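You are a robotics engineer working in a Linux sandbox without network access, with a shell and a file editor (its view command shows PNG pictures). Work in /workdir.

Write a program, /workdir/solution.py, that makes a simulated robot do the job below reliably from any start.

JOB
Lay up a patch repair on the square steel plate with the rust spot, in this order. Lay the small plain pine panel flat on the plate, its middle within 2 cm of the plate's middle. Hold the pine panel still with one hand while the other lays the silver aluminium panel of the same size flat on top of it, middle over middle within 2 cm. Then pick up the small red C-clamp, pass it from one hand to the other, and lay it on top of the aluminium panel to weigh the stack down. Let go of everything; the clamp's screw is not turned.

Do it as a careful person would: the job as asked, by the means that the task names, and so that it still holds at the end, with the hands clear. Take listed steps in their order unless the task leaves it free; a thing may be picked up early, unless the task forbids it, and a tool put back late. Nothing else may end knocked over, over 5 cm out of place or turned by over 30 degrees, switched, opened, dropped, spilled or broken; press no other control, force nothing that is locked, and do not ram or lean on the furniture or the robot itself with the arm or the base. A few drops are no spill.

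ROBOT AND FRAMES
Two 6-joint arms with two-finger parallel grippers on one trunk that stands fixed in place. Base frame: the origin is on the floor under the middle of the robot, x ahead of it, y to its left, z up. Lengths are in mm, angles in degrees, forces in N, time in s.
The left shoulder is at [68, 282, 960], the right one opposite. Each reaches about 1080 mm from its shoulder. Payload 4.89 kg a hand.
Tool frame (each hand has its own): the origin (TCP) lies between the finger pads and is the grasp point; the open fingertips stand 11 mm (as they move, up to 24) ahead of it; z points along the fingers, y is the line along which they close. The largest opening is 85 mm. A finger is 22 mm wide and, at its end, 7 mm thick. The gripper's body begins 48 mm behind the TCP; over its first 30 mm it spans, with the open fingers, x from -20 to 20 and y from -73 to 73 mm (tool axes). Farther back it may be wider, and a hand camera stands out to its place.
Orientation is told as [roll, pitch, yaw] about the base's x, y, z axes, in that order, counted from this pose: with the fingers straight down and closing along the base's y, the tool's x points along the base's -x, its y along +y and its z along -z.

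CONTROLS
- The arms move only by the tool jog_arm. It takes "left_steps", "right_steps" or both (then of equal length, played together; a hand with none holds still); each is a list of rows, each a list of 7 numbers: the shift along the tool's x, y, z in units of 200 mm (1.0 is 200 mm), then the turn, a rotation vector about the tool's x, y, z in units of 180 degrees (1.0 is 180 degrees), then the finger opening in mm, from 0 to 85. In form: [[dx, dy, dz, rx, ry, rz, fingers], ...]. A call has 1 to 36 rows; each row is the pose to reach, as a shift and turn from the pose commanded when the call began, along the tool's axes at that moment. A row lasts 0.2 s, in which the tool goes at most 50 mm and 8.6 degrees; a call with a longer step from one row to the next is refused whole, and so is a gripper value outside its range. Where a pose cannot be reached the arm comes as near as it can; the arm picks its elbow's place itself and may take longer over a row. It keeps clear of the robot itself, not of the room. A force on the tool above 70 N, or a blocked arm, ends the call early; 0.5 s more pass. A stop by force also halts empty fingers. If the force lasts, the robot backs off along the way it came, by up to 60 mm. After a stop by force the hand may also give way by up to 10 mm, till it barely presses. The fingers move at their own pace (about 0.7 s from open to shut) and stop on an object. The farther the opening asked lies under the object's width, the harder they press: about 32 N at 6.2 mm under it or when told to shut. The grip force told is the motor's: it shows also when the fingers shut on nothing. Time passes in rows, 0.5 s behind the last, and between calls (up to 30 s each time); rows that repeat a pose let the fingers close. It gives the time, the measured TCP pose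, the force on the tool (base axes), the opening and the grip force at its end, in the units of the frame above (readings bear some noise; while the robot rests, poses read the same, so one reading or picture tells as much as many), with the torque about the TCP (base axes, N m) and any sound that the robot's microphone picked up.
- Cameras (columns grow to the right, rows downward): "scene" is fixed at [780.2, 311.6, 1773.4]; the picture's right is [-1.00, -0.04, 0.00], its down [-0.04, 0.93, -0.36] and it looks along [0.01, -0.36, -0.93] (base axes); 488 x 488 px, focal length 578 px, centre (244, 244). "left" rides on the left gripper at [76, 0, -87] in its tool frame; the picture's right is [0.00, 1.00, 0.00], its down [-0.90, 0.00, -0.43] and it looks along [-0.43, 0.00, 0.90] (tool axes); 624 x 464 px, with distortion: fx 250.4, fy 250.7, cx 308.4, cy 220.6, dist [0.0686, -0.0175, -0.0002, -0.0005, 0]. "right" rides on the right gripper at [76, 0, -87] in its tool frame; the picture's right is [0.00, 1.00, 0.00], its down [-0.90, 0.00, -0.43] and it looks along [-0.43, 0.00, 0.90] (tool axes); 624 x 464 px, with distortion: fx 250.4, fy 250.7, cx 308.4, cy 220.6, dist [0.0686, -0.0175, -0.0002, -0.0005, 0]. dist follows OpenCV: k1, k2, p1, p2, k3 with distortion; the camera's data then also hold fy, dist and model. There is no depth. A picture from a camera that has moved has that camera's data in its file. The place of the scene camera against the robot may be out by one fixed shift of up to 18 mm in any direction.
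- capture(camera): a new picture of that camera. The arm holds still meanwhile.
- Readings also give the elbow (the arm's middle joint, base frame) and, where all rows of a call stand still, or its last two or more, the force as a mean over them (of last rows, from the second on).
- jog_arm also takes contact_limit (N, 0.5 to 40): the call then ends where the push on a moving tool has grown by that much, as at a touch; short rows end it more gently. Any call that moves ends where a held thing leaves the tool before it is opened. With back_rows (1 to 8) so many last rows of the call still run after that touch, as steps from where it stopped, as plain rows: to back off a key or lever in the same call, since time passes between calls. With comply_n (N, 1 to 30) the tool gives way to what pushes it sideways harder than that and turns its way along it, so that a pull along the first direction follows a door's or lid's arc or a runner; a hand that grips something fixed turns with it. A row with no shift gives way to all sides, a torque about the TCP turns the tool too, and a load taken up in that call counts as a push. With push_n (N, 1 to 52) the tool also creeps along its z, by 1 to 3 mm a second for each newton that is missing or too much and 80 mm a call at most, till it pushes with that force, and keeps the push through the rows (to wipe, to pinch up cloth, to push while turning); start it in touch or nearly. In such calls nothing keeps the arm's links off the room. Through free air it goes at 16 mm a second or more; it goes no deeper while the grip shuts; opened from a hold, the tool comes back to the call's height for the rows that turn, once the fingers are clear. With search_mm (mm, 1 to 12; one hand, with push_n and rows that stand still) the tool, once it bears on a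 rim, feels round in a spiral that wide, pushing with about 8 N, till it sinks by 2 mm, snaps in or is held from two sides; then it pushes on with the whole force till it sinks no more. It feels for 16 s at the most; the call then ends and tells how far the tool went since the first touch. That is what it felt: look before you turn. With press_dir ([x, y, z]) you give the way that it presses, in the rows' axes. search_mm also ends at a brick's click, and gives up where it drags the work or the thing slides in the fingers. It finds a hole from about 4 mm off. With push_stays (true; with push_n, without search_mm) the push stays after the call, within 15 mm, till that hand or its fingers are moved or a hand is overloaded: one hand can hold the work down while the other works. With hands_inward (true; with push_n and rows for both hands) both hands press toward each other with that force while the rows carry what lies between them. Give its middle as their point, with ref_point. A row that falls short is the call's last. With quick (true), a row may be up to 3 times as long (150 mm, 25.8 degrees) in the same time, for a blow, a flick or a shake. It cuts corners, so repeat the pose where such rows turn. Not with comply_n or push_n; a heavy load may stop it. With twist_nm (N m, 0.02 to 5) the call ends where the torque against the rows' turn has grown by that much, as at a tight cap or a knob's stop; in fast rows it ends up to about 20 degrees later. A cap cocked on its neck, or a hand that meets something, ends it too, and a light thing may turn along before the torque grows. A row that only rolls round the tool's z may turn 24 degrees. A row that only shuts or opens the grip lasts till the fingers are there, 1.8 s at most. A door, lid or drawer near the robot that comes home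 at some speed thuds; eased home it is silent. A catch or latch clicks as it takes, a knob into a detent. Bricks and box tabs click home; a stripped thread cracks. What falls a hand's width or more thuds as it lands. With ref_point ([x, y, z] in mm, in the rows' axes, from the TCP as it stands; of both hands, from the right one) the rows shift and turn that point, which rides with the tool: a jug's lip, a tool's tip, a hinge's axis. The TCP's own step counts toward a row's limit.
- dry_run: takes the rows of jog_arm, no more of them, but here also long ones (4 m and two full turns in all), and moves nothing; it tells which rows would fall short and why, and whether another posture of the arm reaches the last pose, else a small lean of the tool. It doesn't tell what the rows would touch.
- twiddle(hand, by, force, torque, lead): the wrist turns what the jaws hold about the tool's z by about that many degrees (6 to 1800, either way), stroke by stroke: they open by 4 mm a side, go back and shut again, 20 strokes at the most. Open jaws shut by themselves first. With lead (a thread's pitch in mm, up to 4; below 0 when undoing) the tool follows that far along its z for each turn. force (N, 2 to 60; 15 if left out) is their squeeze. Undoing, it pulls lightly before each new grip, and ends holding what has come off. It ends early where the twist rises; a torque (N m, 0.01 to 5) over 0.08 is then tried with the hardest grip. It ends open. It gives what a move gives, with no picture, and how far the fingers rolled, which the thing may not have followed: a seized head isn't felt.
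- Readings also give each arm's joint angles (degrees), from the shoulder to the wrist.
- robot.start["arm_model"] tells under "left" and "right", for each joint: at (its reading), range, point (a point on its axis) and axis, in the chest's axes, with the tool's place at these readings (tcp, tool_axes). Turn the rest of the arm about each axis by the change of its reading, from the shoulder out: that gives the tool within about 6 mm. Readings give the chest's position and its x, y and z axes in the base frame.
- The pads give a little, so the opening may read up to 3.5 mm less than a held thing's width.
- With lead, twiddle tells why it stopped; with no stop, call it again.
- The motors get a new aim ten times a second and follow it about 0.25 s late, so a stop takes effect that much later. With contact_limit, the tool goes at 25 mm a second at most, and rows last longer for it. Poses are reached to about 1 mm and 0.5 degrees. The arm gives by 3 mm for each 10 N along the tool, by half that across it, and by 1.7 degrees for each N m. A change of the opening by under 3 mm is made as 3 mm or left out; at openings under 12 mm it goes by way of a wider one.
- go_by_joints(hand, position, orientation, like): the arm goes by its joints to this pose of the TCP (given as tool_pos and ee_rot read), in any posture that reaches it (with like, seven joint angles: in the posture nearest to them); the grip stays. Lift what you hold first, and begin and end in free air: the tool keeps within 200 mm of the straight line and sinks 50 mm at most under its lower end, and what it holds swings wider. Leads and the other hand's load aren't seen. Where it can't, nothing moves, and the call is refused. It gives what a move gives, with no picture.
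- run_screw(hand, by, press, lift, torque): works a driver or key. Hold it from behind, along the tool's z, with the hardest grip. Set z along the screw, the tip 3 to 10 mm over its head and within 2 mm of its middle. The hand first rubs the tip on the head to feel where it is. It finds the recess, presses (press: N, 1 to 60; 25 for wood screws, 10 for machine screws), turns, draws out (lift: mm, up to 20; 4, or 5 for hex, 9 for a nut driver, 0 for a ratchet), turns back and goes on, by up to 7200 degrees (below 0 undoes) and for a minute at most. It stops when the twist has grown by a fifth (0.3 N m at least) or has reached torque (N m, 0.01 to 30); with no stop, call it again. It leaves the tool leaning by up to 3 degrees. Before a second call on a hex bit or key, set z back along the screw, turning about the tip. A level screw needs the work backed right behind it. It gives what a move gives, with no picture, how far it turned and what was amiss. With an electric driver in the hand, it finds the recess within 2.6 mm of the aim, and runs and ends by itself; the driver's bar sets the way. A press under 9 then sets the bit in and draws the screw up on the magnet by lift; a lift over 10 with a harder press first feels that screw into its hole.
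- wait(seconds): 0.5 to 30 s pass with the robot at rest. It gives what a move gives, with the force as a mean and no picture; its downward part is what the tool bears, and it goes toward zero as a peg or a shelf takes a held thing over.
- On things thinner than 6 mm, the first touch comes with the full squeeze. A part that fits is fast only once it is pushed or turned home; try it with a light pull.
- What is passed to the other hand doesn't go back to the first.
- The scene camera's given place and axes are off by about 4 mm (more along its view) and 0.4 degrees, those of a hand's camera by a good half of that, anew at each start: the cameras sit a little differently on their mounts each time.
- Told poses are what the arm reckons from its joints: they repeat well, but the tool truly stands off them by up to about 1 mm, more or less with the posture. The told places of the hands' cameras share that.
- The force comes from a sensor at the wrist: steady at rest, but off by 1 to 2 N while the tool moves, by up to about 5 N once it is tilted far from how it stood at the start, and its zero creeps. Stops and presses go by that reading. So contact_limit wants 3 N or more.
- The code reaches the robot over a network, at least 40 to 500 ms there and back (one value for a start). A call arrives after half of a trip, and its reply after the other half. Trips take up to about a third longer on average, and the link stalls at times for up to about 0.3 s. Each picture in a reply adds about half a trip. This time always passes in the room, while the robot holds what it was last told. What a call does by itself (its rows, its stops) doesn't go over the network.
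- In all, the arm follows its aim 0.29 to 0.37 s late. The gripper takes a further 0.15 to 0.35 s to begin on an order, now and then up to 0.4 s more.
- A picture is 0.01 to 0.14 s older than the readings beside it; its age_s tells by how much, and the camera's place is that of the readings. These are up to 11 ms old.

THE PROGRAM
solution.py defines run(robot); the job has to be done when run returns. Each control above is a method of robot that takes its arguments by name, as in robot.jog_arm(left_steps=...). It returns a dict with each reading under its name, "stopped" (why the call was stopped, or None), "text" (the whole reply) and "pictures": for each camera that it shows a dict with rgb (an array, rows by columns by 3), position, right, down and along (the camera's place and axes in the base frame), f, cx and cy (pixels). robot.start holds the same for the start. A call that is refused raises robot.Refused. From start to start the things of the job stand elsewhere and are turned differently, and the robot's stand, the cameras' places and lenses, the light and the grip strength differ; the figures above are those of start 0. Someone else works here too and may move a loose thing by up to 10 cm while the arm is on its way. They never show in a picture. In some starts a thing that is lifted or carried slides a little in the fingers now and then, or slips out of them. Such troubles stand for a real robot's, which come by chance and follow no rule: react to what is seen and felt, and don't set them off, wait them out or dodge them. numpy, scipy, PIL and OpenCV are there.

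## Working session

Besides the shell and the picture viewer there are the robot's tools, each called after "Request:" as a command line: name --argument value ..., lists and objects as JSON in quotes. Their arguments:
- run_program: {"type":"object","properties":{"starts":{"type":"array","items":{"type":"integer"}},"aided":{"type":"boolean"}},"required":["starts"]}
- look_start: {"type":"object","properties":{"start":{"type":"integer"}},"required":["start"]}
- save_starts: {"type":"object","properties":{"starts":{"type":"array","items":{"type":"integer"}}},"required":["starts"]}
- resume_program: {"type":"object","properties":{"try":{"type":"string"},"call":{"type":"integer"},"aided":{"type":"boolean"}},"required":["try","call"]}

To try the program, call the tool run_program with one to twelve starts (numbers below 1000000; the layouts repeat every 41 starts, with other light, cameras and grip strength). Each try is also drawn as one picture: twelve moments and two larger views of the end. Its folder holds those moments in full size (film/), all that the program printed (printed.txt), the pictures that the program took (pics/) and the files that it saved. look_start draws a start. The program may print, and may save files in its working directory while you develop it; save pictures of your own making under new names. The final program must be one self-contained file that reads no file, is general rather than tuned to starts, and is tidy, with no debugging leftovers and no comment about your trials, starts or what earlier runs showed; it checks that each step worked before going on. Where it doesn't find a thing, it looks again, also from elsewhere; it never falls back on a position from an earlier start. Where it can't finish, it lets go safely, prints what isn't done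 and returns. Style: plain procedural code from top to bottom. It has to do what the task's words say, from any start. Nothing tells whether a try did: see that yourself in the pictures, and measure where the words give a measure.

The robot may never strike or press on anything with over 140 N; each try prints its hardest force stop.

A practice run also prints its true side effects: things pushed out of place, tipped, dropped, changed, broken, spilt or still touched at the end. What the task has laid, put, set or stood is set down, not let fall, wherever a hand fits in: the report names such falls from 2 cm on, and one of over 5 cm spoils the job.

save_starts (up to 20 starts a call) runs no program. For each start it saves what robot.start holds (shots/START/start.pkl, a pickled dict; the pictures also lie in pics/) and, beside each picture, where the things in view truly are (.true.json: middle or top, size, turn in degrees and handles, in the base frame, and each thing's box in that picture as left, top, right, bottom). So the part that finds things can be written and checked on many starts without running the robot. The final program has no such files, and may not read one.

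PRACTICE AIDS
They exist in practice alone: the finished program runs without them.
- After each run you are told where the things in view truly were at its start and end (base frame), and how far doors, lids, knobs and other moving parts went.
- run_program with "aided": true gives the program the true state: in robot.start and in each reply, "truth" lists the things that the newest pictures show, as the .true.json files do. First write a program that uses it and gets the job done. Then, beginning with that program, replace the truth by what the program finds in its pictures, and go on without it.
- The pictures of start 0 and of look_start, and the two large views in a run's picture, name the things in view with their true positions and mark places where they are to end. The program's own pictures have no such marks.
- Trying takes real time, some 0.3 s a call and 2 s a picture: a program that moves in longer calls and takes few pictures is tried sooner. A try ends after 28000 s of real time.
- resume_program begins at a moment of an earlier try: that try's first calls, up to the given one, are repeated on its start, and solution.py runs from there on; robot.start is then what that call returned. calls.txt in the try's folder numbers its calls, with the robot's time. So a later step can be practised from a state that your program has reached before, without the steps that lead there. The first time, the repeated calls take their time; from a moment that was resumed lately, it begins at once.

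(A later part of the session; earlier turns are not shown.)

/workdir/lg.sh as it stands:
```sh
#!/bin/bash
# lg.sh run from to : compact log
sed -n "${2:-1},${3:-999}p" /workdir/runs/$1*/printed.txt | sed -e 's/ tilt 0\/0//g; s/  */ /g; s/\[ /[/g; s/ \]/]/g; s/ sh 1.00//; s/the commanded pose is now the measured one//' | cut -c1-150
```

```bash
cd /workdir && ./lg.sh 014_start5 7 200 | grep -v 'fit24 [a-z]* fit 0.[567]. moved [0-3]\.' | head -75; echo; ./lg.sh 014_start3 7 200 | grep -v 'fit24 [a-z]* fit 0.[567]. moved [0-3]\.' | head -50
```

```text
plan_pine cost 18.7 5s
 #13 right fit12 pine fit 0.56 moved 0.8/0.2 err [-0.2 0.1 0.] yaw -0.0 
 in right (az 0 tilt 40 at [867. -198. 834.]) off [0.1 -0.2 -0.] t 70
 #14 right fit6 pine fit 0.63 sh 0.73 moved 2.9/0.2 err [2.3 0.1 -1.4] yaw 0.2 
 closed right pine 56.0 32.3 [-0.4 -1.3 0.8]
 #15 right SEAT pine fit 0.62 sh 0.60 moved 1.1/0.4 err [2.3 2.8 -1.6] yaw -0.3 | before 0.67 err [1.5 1.9 -1.6] yaw -0.3
 #15 right fit12 steel fit 0.65 sh 0.68 moved 0.5/0.6 err [0.8 -0.8 0.] yaw 0.2 
 in right (az 50 tilt 39 at [1026. -89. 854.]) off [0.1 0. 0.1] t 83
 release right [0.3 -0.1 -0.2] [1.4 -0.2 0.2] other [0.1 0. 0.3]
 #17 right fit12 alumi fit 0.58 moved 0.6/0.2 err [0.1 0.1 0.] yaw 0.0 
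 in right (az 0 tilt 40 at [725. -411. 834.]) off [0.3 -0.2 0.2] t 103
 #18 right fit6 alumi fit 0.58 sh 0.86 moved 4.1/0.8 err [3.8 0.2 -1.8] yaw 0.8 
 closed right alumi 56.0 34.6 [0.2 -1.5 -0.9]
 #19 left fit12 pine fit 0.64 moved 2.8/0.2 err [2.2 1.3 -0.] yaw -0.6 
 in left (az -19 tilt 59 at [1013. -38. 865.]) off [-0.1 -0.3 -0.5] t 118
 pressed [-0.2 -0.2 -1.9] [-1.9 -3.3 8.1]
 #20 right SEAT alumi fit 0.60 sh 0.66 moved 3.9/2.1 err [0.8 1.3 -1.] yaw 0.4 tilt 2/2 | before 0.16 err [2.3 3.2 2.] yaw 0.4 tilt 2/0
 in right (az 50 tilt 41 at [1033. -104. 877.]) off [0.6 -0.7 1.] t 133
 release right [0.8 -0.6 0.9] [0.2 -0.6 -1.1] other [-0.8 -3.9 7.9]
plan_clamp cost 0.8 0s
 #22 left fit12 clamp fit 0.54 moved 2.4/0.2 err [0.9 3.1 0.] yaw -0.5 
 in left (az 89 tilt 30 at [794. 198. 837.]) off [0.4 0.6 -0.7] t 169
 #23 left fit6 clamp fit 0.53 moved 1.2/1.3 err [0.2 2.3 -0.8] yaw 0.8 
 closed left clamp 40.9 33.6 [0.4 0.2 0.7]
 #24 left SEAT clamp fit 0.43 sh 0.87 moved 6.7/3.2 err [0.7 -3.5 -2.6] yaw 0.1 tilt 4/3 | before 0.06 err [0.7 -2.3 4.] yaw 0.1 tilt 4/0
 #25 right fit12 clamp fit 0.56 sh 0.87 moved 6.7/0.2 err [0.5 2.4 -1.5] yaw 0.3 tilt 4/3 
 in right (az 90 tilt 42 at [810. -44. 895.]) off [-0.2 -0.8 -0.2] t 190
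 #26 right fit6 clamp fit 0.52 sh 0.86 moved 8.5/8.6 err [7.8 6.6 -2.9] yaw -8.3 tilt 4/3 
 closed right clamp 40.9 35.8 [-2. -0.6 0.7]
 #27 right SEAT clamp fit 0.49 sh 0.76 moved 20.4/20.6 err [-1.2 -14.3 -12.] yaw -0.1 tilt 2/21 | before 0.36 err [9.9 -0.6 -1.6] yaw -0.1 tilt 2/0
 #27 right fit12 alumi fit 0.56 moved 1.2/0.2 err [0.3 -0.5 -0.] yaw -0.5 
 in right (az 50 tilt 60 at [1025. -118. 893.]) off [-0.6 0.5 -0.] t 208
 release right [-0.3 0.6 0.1] [1.5 0.1 -0.2] other [0.8 -0.4 -0.5]
 #28 right fit24 steel fit 0.65 sh 0.70 moved 1.8/1.3 err [-1. -0.5 0.] yaw -1.1 
 #29 right fit24 clamp fit 0.54 moved 13.6/1.9 err [-0.6 1.2 -0.] yaw 2.4 
 askew fit 0.64 err [34. -12.8 -21.8] yaw 27.6 tilt 0/33
 #30 right fit24 alumi fit 0.38 moved 12.0/16.4 err [-6.4 9.4 -0.] yaw 15.9 
 askew fit 0.49 err [-6.7 11.3 0.8] yaw 7.5 tilt 0/20
 #32 left fit24 alumi fit 0.20 moved 28.1/1.0 err [-39.3 265.8 -32.] yaw 47.3 
 askew fit 0.29 err [-78.7 256.1 -7.3] yaw 51.6 tilt 0/13
 #33 left fit24 alumi fit 0.33 moved 17.6/7.7 err [-89.4 397.8 -32.] yaw -53.7 
 askew fit 0.38 err [-83.8 398. -37.4] yaw -43.6 tilt 0/11
 #34 left fit24 alumi fit 0.36 moved 23.2/1.9 err [-85.2 407.1 -32.] yaw -56.0 
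 askew fit 0.59 err [-79.6 410.4 -7.8] yaw -67.5 tilt 0/43
 #35 right fit24 pine fit 0.39 moved 17.4/0.6 err [-15.2 2.1 -0.] yaw -1.3 
 #36 right fit24 pine fit 0.35 moved 20.3/5.5 err [-30.8 15.3 0.] yaw 4.2 
 askew fit 0.39 err [-25.4 20.4 -7.2] yaw 2.5 tilt 0/13
 #38 right fit24 pine fit 0.34 moved 26.3/6.8 err [25.1 -350.8 -12.] yaw -44.5 
 askew fit 0.52 err [23.7 -357. 36.2] yaw -41.1 tilt 0/40
The pine panel doesn't lie well on the steel plate.
plan_pine cost inf 0s
 #39 right fit12 pine fit 0.39 moved 16.7/14.3 err [15.9 -371. 40.9] yaw -59.5 tilt 0/40 
Trying again: the pine panel is not where it was.
 #40 right fit24 steel fit 0.65 sh 0.83 moved 1.3/1.0 err [0.3 -0.2 0.] yaw -0.1 
 #41 right fit24 clamp fit 0.61 moved 7.4/5.1 err [27.4 -12.5 -18.5] yaw 21.8 tilt 0/33 
 #42 left fit24 alumi fit 0.47 moved 15.6/14.8 err [-90.7 412.8 2.8] yaw -86.8 tilt 0/43 
 askew fit 0.62 err [-101.2 423.9 24.] yaw -80.4 tilt 0/55
 #43 right fit24 pine fit 0.36 moved 20.9/5.5 err [28.9 -376.1 29.5] yaw -48.1 tilt 0/40 
 askew fit 0.43 err [19.2 -377.7 43.5] yaw -47.8 tilt 0/59
 #44 right fit24 pine fit 0.33 moved 11.0/1.9 err [87.7 -456.7 -12.] yaw 40.9 
 askew fit 0.39 err [53.2 -456.3 13.9] yaw 30.1 tilt 0/9
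 #46 right fit24 pine fit 0.34 moved 27.5/10.9 err [27.9 -351. -12.] yaw -41.2 
 askew fit 0.41 err [22.4 -355.6 24.9] yaw -41.4 tilt 0/41
 #47 right fit24 pine fit 0.23 moved 12.5/0.6 err [-281.4 79.9 -12.] yaw -51.6 
 #48 right fit24 pine fit 0.35 moved 15.0/3.5 err [-30.9 15.2 0.] yaw 2.3 
 #49 right fit24 pine fit 0.25 moved 29.9/4.2 err [-43.7 70.9 -12.] yaw -55.2 
 askew fit 0.30 err [-67. 73.7 15.4] yaw -43.0 tilt 0/16
 #50 right fit24 pine fit 0.36 moved 17.7/5.5 err [-30.8 15.6 0.] yaw 3.7 
 #51 right fit24 pine fit 0.23 moved 17.9/1.6 err [-280.5 -149.6 -12.] yaw -49.4 
 #52 right fit24 pine fit 0.36 moved 16.2/2.2 err [-13. 4.1 0.] yaw 6.9 
 askew fit 0.43 err [3.8 2.8 -24.4] yaw 3.0 tilt 0/7
 #53 right fit24 pine fit 0.23 moved 24.6/10.6 err [-46.9 -143.5 -12.] yaw -40.4 
 askew fit 0.59 err [-20.2 -133.9 6.1] yaw -41.5 tilt 0/47
plan_pine cost inf 0s
 #54 right fit12 pine fit 0.46 moved 14.6/8.6 err [-10.3 -135.5 -4.5] yaw -54.0 tilt 0/47 

plan_pine cost 1.4 1s
 #13 right fit12 pine fit 0.68 moved 0.2/0.0 err [0.2 -0.5 0.] yaw -0.2 
 in right (az 179 tilt -9 at [783. -230. 834.]) off [0.2 -0.2 0.5] t 55
 #14 right fit6 pine fit 0.69 sh 0.97 moved 2.4/0.0 err [0.7 -0.4 -2.4] yaw -0.2 
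 closed right pine 56.0 34.2 [-0.3 -0.5 0.7]
 #15 right SEAT pine fit 0.64 sh 0.80 moved 0.7/0.0 err [-1.8 -0.6 -2.] yaw -0.2 | before 0.61 err [-1.2 -0.6 -2.3] yaw -0.2
 #15 right fit12 steel fit 0.65 sh 0.66 moved 1.4/0.2 err [-1.2 -0.7 0.] yaw -0.0 
 in right (az -1 tilt -10 at [878. -80. 854.]) off [-0.1 0. 0.9] t 71
 release right [0.1 0.3 -0.1] [-0.5 -0.4 2.1] other [0.3 0.1 0.2]
 #17 right fit12 alumi fit 0.68 moved 0.8/0.2 err [-0.1 -0.1 0.] yaw 0.0 
 in right (az -179 tilt -10 at [735. -339. 834.]) off [0.4 -0.5 0.3] t 95
 #18 right fit6 alumi fit 0.76 sh 0.97 moved 2.4/0.0 err [0.6 -0.2 -2.2] yaw 0.0 
 closed right alumi 56.0 37.3 [-0.9 -0.2 0.3]
 #19 left fit12 pine fit 0.55 moved 1.2/0.4 err [-0.6 -0.1 0.] yaw -0.6 
 in left (az 0 tilt 45 at [826. -80. 846.]) off [-0. -0.1 0.] t 109
 #20 left fit6 pine fit 0.49 moved 6.5/0.4 err [5.8 -0.7 -1.] yaw -0.9 
 closed left pine 56.0 33.6 [1.9 1.9 3.3]
 STOP 115 stopped in row 13 (right hand): the held thing left the tool;  56.0 45.8
 SOUND [-0.2, 0.0, 960.1]
chest axes: [[1.0, 0.0, 0.0], [0.0, 1.0, 0.0], [0.0, 0.0, 1.0]]
heard: thud
stopped in row 13 (right hand): the held thing left the tool; 
 release right [0. 0. 170.6] [-0.6 -0.2 -0.3] other [1.6 2.1 3.4]
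Trying again: the aluminium panel slipped out of the right hand.
 askew fit 0.72 err [0.7 -1.6 1.4] yaw -2.5 tilt 0/21
 #23 right fit24 alumi fit 0.23 moved 22.4/13.2 err [-5. 17.1 -18.] yaw 50.4 tilt 90/0 
 #24 right fit24 alumi fit 0.34 moved 11.9/0.3 err [15.3 130.7 -6.] yaw 89.4 tilt 90/0 
 askew fit 0.44 err [8.3 132.6 34.] yaw -83.5 tilt 90/31
 #26 left fit24 alumi fit 0.39 moved 25.9/3.2 err [-198.5 301.3 -18.] yaw -10.3 tilt 90/0 
 askew fit 0.49 err [-201.6 300.7 -4.3] yaw -12.6 tilt 90/10
 #27 right fit24 alumi fit 0.34 moved 20.7/0.0 err [5. 167.6 -6.] yaw -89.8 tilt 90/0 
 askew fit 0.45 err [14. 174.6 -20.7] yaw -86.2 tilt 90/45
 #28 left fit24 alumi fit 0.24 moved 25.7/14.8 err [113.3 431.6 -18.] yaw -22.2 tilt 90/0 
 askew fit 0.41 err [78.1 452. 15.] yaw -16.1 tilt 90/24
 #29 right fit24 alumi fit 0.17 moved 19.8/7.4 err [15.5 -172.1 -18.] yaw -5.5 tilt 90/0 
 #30 right fit24 alumi fit 0.35 moved 9.9/1.9 err [16.6 130.9 -6.] yaw -89.5 tilt 90/0 
 askew fit 0.44 err [12.3 132.5 21.5] yaw -83.9 tilt 90/27
 #31 right fit24 alumi fit 0.33 moved 0.8/0.3 err [15.9 131.2 -6.] yaw 89.9 tilt 90/0 
 askew fit 0.43 err [8.8 135.2 27.9] yaw -83.9 tilt 90/25
 #32 right fit24 alumi fit 0.30 moved 15.6/0.3 err [-78.4 229.3 -18.] yaw -13.3 tilt 90/0 
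 askew fit 0.36 err [-88.9 235.2 5.6] yaw -17.1 tilt 90/50
 #33 right fit24 alumi fit 0.36 moved 25.0/7.4 err [252.8 -310.7 -18.] yaw -80.3 tilt 90/0 
 askew fit 0.47 err [233.4 -314. 2.2] yaw 78.5 tilt 90/5
 #34 right fit24 alumi fit 0.29 sh 0.83 moved 33.6/14.8 err [110.2 215.3 -18.] yaw 1.8 tilt 90/0 
 STOP 243 stopped in row 18 (left hand): the force on the tool passed its limit at 71 N (the readings are from after the stop); the commanded pose is 
Trying again: the left hand was stopped on its way.
 askew fit 0.73 err [0.7 -1.4 1.6] yaw -2.7 tilt 0/20
 #37 right fit24 alumi fit 0.25 moved 7.8/7.7 err [5.9 -10.8 -18.] yaw 44.9 tilt 90/0 
 #38 right fit24 alumi fit 0.37 moved 11.4/1.0 err [15.8 129.6 -6.] yaw 89.8 tilt 90/0 
 askew fit 0.45 err [10.7 132.2 24.4] yaw -83.5 tilt 90/27
```

```bash
cd /workdir && wc -l src/*.py && cat src/a_head.py src/b_cam.py
```

```text
  209 src/a_head.py
   74 src/b_cam.py
  188 src/c_find.py
  322 src/d_room.py
  130 src/e_look.py
  299 src/f_job.py
 1222 total
"""Lay up a patch: pine panel on the plate, aluminium panel on the held pine, clamp on top.

Poses are 4 x 4 matrices in the base frame, lengths are in mm and angles in degrees.
"""
from contextlib import suppress
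from functools import lru_cache
from itertools import product
from types import SimpleNamespace

import cv2
import numpy as np
from numpy.linalg import inv, norm
from scipy.ndimage import distance_transform_edt
from scipy.spatial import cKDTree
from scipy.spatial.distance import cdist
from scipy.spatial.transform import Rotation

BENCH = 810.0
UP = np.array([0.0, 0.0, 1.0])
SIDE = {"left": -1.0, "right": 1.0}
OTHER = {"left": "right", "right": "left"}

ORDER = PLATE, PINE, ALU, CLAMP = "steel plate", "pine panel", "aluminium panel", "clamp"
SIZE = {PLATE: (140, 140, 12), PINE: (90, 56, 20), ALU: (90, 56, 20), CLAMP: (56, 95, 16)}
# Each thing as boxes (middle, size) in its own frame; of the clamp, the three red bars.
PARTS = {name: [((0, 0, 0), size)] for name, size in SIZE.items()}
PARTS[CLAMP] = [((-23.5, 12.7, 0), (9, 60, 16)), ((-5.5, 43, 0), (36, 9, 16)),
                ((-5.5, -18, 0), (36, 9, 16))]

# What the program knows at the moment; run() fills it.
S = SimpleNamespace()


class Failed(Exception):
    """A step that didn't work; the text says why."""


# ---------------------------------------------------------------- geometry

def unit(vector):
    return vector / norm(vector)


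def heading(angle):
    return np.array([np.cos(np.radians(angle)), np.sin(np.radians(angle)), 0.0])


def pose(position, rotation=np.eye(3)):
    result = np.eye(4)
    result[:3, :3], result[:3, 3] = rotation, position
    return result


def turn(axes, angles):
    return Rotation.from_euler(axes, angles, degrees=True).as_matrix()


def shifted(frame, shift):
    return pose(frame[:3, 3] + shift, frame[:3, :3])


def apply(frame, points):
    return np.asarray(points, float) @ frame[:3, :3].T + frame[:3, 3]


def azimuth(vector):
    return np.degrees(np.arctan2(vector[1], vector[0]))


def angle_between(a, b):
    return np.degrees(Rotation.from_matrix(a[:3, :3].T @ b[:3, :3]).magnitude())


@lru_cache(maxsize=4096)
def pointing(direction, tilt, roll=0):
    """Tool axes with the fingers leaning by tilt towards direction, the camera behind them."""
    return turn("ZYZ", [direction, 180 - tilt, roll])


# ---------------------------------------------------------------- the robot's shape

UPPER_ARM, FOREARM, WRIST_SIDE, WRIST_LINK, TOOL_LENGTH = 425.0, 392.0, 134.0, 100.0, 242.0
FINGER_BALLS = 12


def tip_length(gap):
    """How far the fingertips stand ahead of the TCP at this opening."""
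    return np.sqrt(57.5 ** 2 - (gap / 2 - 5.5) ** 2) - 33


def cross(a, b):
    return np.array([a[1] * b[2] - a[2] * b[1], a[2] * b[0] - a[0] * b[2],
                     a[0] * b[1] - a[1] * b[0]])


def posture(hand, tool):
    """Where the arm's links lie for this pose of the tool, elbow up."""
    side, along = SIDE[hand], tool[:3, 2]
    wrist = tool[:3, 3] - TOOL_LENGTH * along
    x, y, _ = wrist - S.shoulder[hand]
    swing = np.arctan2(y, x) - side * np.arcsin(min(1, WRIST_SIDE / np.hypot(x, y)))
    ahead = heading(np.degrees(swing))
    inward = side * cross(UP, ahead)
    link = unit(side * cross(along, inward))
    bend = wrist - WRIST_LINK * link
    out, up = (bend - S.shoulder[hand]) @ ahead, bend[2] - S.shoulder[hand][2]
    stretch = np.hypot(out, up)
    lean = np.arctan2(out, up) - np.arccos(
        min(1, (stretch ** 2 + UPPER_ARM ** 2 - FOREARM ** 2) / (2 * stretch * UPPER_ARM)))
    elbow = S.shoulder[hand] + UPPER_ARM * (ahead * np.sin(lean) + UP * np.cos(lean))
    roll = np.degrees(np.arctan2(side * along @ cross(tool[:3, 0], link), -link @ tool[:3, 0]))
    reachable = 250 < stretch < 813 and abs(roll) < 168 and abs(along @ inward) < 0.96
    return SimpleNamespace(wrist=wrist, link=link, bend=bend, inward=inward, elbow=elbow,
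                           stretch=stretch, roll=roll, reachable=reachable)


@lru_cache(maxsize=None)
def gripper_balls(gap):
    """The gripper with its camera as balls (x, y, z, radius) in the tool frame, fingers first."""
    tip, y = tip_length(gap), gap / 2
    balls = [(7 * i, j * (y + out), tip - back, radius) for i, j in product((-1, 1), repeat=2)
             for out, back, radius in ((3.5, 4, 4.5), (5.5, 13, 5.5), (7, 24, 6.5))]
    for i, j in product((-1, 1), repeat=2):
        balls += [(7 * i, j * (y + 7), tip - 35, 7), (7 * i, j * (y + 18), tip - 45, 7)]
        outer = np.linspace((y + 26, tip - 50), (57 + gap / 9, -67 - 0.28 * gap), 5)
        balls += [(8 * i, j * a, b, 7.5) for a, b in outer]
        balls += [(13 * i, j * (y + 7), tip - 45, 7.5), (13 * i, j * (y / 2 + 12), -50, 7.5)]
    for j in (-1, 1):
        balls += [(0, 12 * j, -70, 22), (0, 17 * j, -86, 27)]
        balls += [(-48, 6 * j, z, 12) for z in (-93, -107, -121)]
    balls += [(0, 0, z, 39) for z in np.linspace(-98, -262, 8)]
    balls += [(83, 0, -101, 23), (52, 0, -116, 12)]
    return np.array(balls, float)


def placed(balls, frame):
    return np.column_stack([apply(frame, balls[:, :3]), balls[:, 3]])


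def arm_balls(hand, tool, gap):
    """Gripper, wrist and forearm as balls (x, y, z, radius) in the base frame."""
    arm, gripper = posture(hand, tool), gripper_balls(round(gap))
    forearm = arm.bend - 127 * arm.inward
    ends = ((arm.wrist + 10 * arm.link, arm.bend - 10 * arm.link, 5),
            (arm.bend + 20 * arm.inward, forearm - 15 * arm.inward, 6), (forearm, arm.elbow, 11))
    links = [a + (b - a) * (np.arange(n) / (n - 1))[:, None] for a, b, n in ends]
    middles = np.vstack([apply(tool, gripper[:, :3])] + links)
    radii = np.concatenate([gripper[:, 3], np.full(20, 42.0), (52, 62)])
    return np.column_stack([middles, radii])


def gap_between(a, b):
    return (cdist(a[:, :3], b[:, :3]) - a[:, 3:] - b[:, 3]).min()


# ---------------------------------------------------------------- moving

def tool_pose(hand):
    rotation = turn("xyz", S.reading[hand + "_ee_rot"]) @ np.diag([-1.0, 1, -1])
    return pose(S.reading[hand + "_tool_pos"], rotation)


def finger_gap(hand):
    return S.reading[hand + "_finger_gap"]


def line(hand, start, goal, step):
    """Poses along a straight line, with the last joint turning the way that its limits allow."""
    rolls = posture(hand, start).roll, posture(hand, goal).roll
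    count = int(max(norm(goal[:3, 3] - start[:3, 3]) / step, angle_between(start, goal) / 7)) + 1
    while True:
        poses = []
        for t in np.arange(1, count + 1) / count:
            between = start + t * (goal - start)
            z = between[:3, 2] = unit(between[:3, 2])
            roll = np.radians(rolls[0] + t * (rolls[1] - rolls[0]))
            x = Rotation.from_rotvec(SIDE[hand] * roll * z).apply(-posture(hand, between).link)
            poses.append(pose(between[:3, 3], np.column_stack([x, cross(z, x), z])))
        worst = max(angle_between(a, b) for a, b in zip([start] + poses, poses))
        if worst <= 8 or count > 200:
            return poses
        count += 1 + count // 6


def jog(hand, poses, **options):
    """Runs the hand through the poses. Tells whether it came to the end without a stop."""
    for first in range(0, len(poses), 36):
        rows = []
        for goal in poses[first:first + 36]:
            step = inv(S.aim[hand]) @ goal
            spin = Rotation.from_matrix(step[:3, :3]).as_rotvec() / np.pi
            rows.append([*map(float, step[:3, 3] / 200), *map(float, spin), S.opening[hand]])
        S.reading = S.robot.jog_arm(**{hand + "_steps": rows}, **options)
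        there = tool_pose(hand)
        off = max(norm(there[:3, 3] - goal[:3, 3]), 2 * angle_between(there, goal))
        S.aim[hand] = goal if off < 1.3 else there
        if S.reading["stopped"] or off > 8:
            return False
    return True


def move(hand, goal, step=20, **options):
    return jog(hand, line(hand, S.aim[hand], goal, step), **options)


def set_fingers(hand, opening):
    S.opening[hand] = opening
    jog(hand, [S.aim[hand]] * 2)
    return finger_gap(hand)


# ---------------------------------------------------------------- cameras

def view_of(picture, shift=np.zeros(3)):
    """A picture with its camera's pose (x right, y down, z along), lens and colour maps.

    The colours are brightness, warmth (wood against metal) and yellowness (pine against bench).
    """
    axes = np.column_stack([picture["right"], picture["down"], picture["along"]])
    rgb = np.asarray(picture["rgb"], np.uint8)
    mix = np.array([[0.12, 0.12, 0.12], [0.7, 0, -0.7], [-1.1, 2.1, -1]], np.float32)
    colours = np.log(rgb.astype(np.float32) + 12) @ mix.T
    colours[..., 2] -= np.median(colours[..., 2][rgb.max(axis=2) > 0.4 * rgb.max()])
    return SimpleNamespace(rgb=rgb, colours=colours, clear=np.ones(rgb.shape[:2], np.float32),
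                           frame=pose(picture["position"] + shift, axes),
                           focal=np.array([picture["f"], picture.get("fy", picture["f"])]),
                           middle=np.array([picture["cx"], picture["cy"]]) - 0.5,
                           radial=[float(k) for k in picture.get("dist", (0, 0))[:2]])


def project(view, points):
    """Pixels (column, row) of points in the base frame; far outside for those out of sight."""
    local = (points - view.frame[:3, 3]).astype(np.float32) @ view.frame[:3, :3].astype(np.float32)
    ray = local[..., :2] / np.maximum(local[..., 2:], 1e-3)
    r2 = np.minimum(ray[..., :1] ** 2 + ray[..., 1:] ** 2, 3)
    ray *= 1 + r2 * (view.radial[0] + r2 * view.radial[1])
    return np.clip(view.middle + view.focal * ray, -999, 9999).astype(np.float32)


def sample(image, pixels):
    """The image's values at a two-dimensional array of pixels, zero outside."""
    return cv2.remap(image, pixels, None, cv2.INTER_LINEAR)


def blurred(image, sigma):
    return cv2.GaussianBlur(image, (0, 0), sigma)


def hide(view, balls):
    """Marks the pixels that these balls cover."""
    depths = (balls[:, :3] - view.frame[:3, 3]) @ view.frame[:3, 2]
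    for pixel, depth, radius in zip(project(view, balls[:, :3]), depths, balls[:, 3]):
        if depth > radius + 15:
            size = round(view.focal[0] * radius / depth) + 2
            cv2.circle(view.clear, [round(float(p)) for p in pixel], size, 0, -1)


def hide_box(view, frame, size):
    corners = np.array(list(product((-1, 0, 1), repeat=3))) * (np.array(size) / 2 + 1)
    cv2.fillConvexPoly(view.clear, cv2.convexHull(project(view, apply(frame, corners))).astype(int), 0)


def stereo_points(first, second):
    """Points on the sharp edges that two views from one camera, moved without turning, show."""
    base = second.frame[:3, 3] - first.frame[:3, 3]
    down = unit(cross(first.frame[:3, 2], base))
    axes = np.column_stack([unit(base), down, cross(unit(base), down)])
    columns, rows = np.meshgrid(np.arange(-420, 320), np.arange(-320, 320))
    rays = np.dstack([columns, rows, np.full_like(rows, 250)]) @ axes.T
    pixels = [project(view, view.frame[:3, 3] + rays) for view in (first, second)]
    images = [sample(view.rgb, p) for view, p in zip((first, second), pixels)]
    matcher = cv2.StereoSGBM_create(8, 96, 5, 600, 3600, disp12MaxDiff=1, uniquenessRatio=12,
                                    speckleWindowSize=150, speckleRange=1,
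                                    mode=cv2.STEREO_SGBM_MODE_HH)
    disparity = matcher.compute(*images) / 16
    smooth = np.log(blurred(images[0].astype(np.float32), 1.2) + 25)
    sharp = abs(cv2.Sobel(smooth, -1, 1, 0)).max(axis=2) > 0.2
    clear = cv2.erode(sample(first.clear, pixels[0]), np.ones((7, 7))) > 0.5
    partner = np.maximum(0, columns - columns.min() - disparity).astype(int)
    good = (disparity > 9) & sharp & clear & np.take_along_axis(clear, partner, 1)
    for usual in (20, 35, 50):
        good &= np.roll(clear, usual, axis=1)
    return first.frame[:3, 3] + rays[good] * (norm(base) / disparity[good])[:, None]
```

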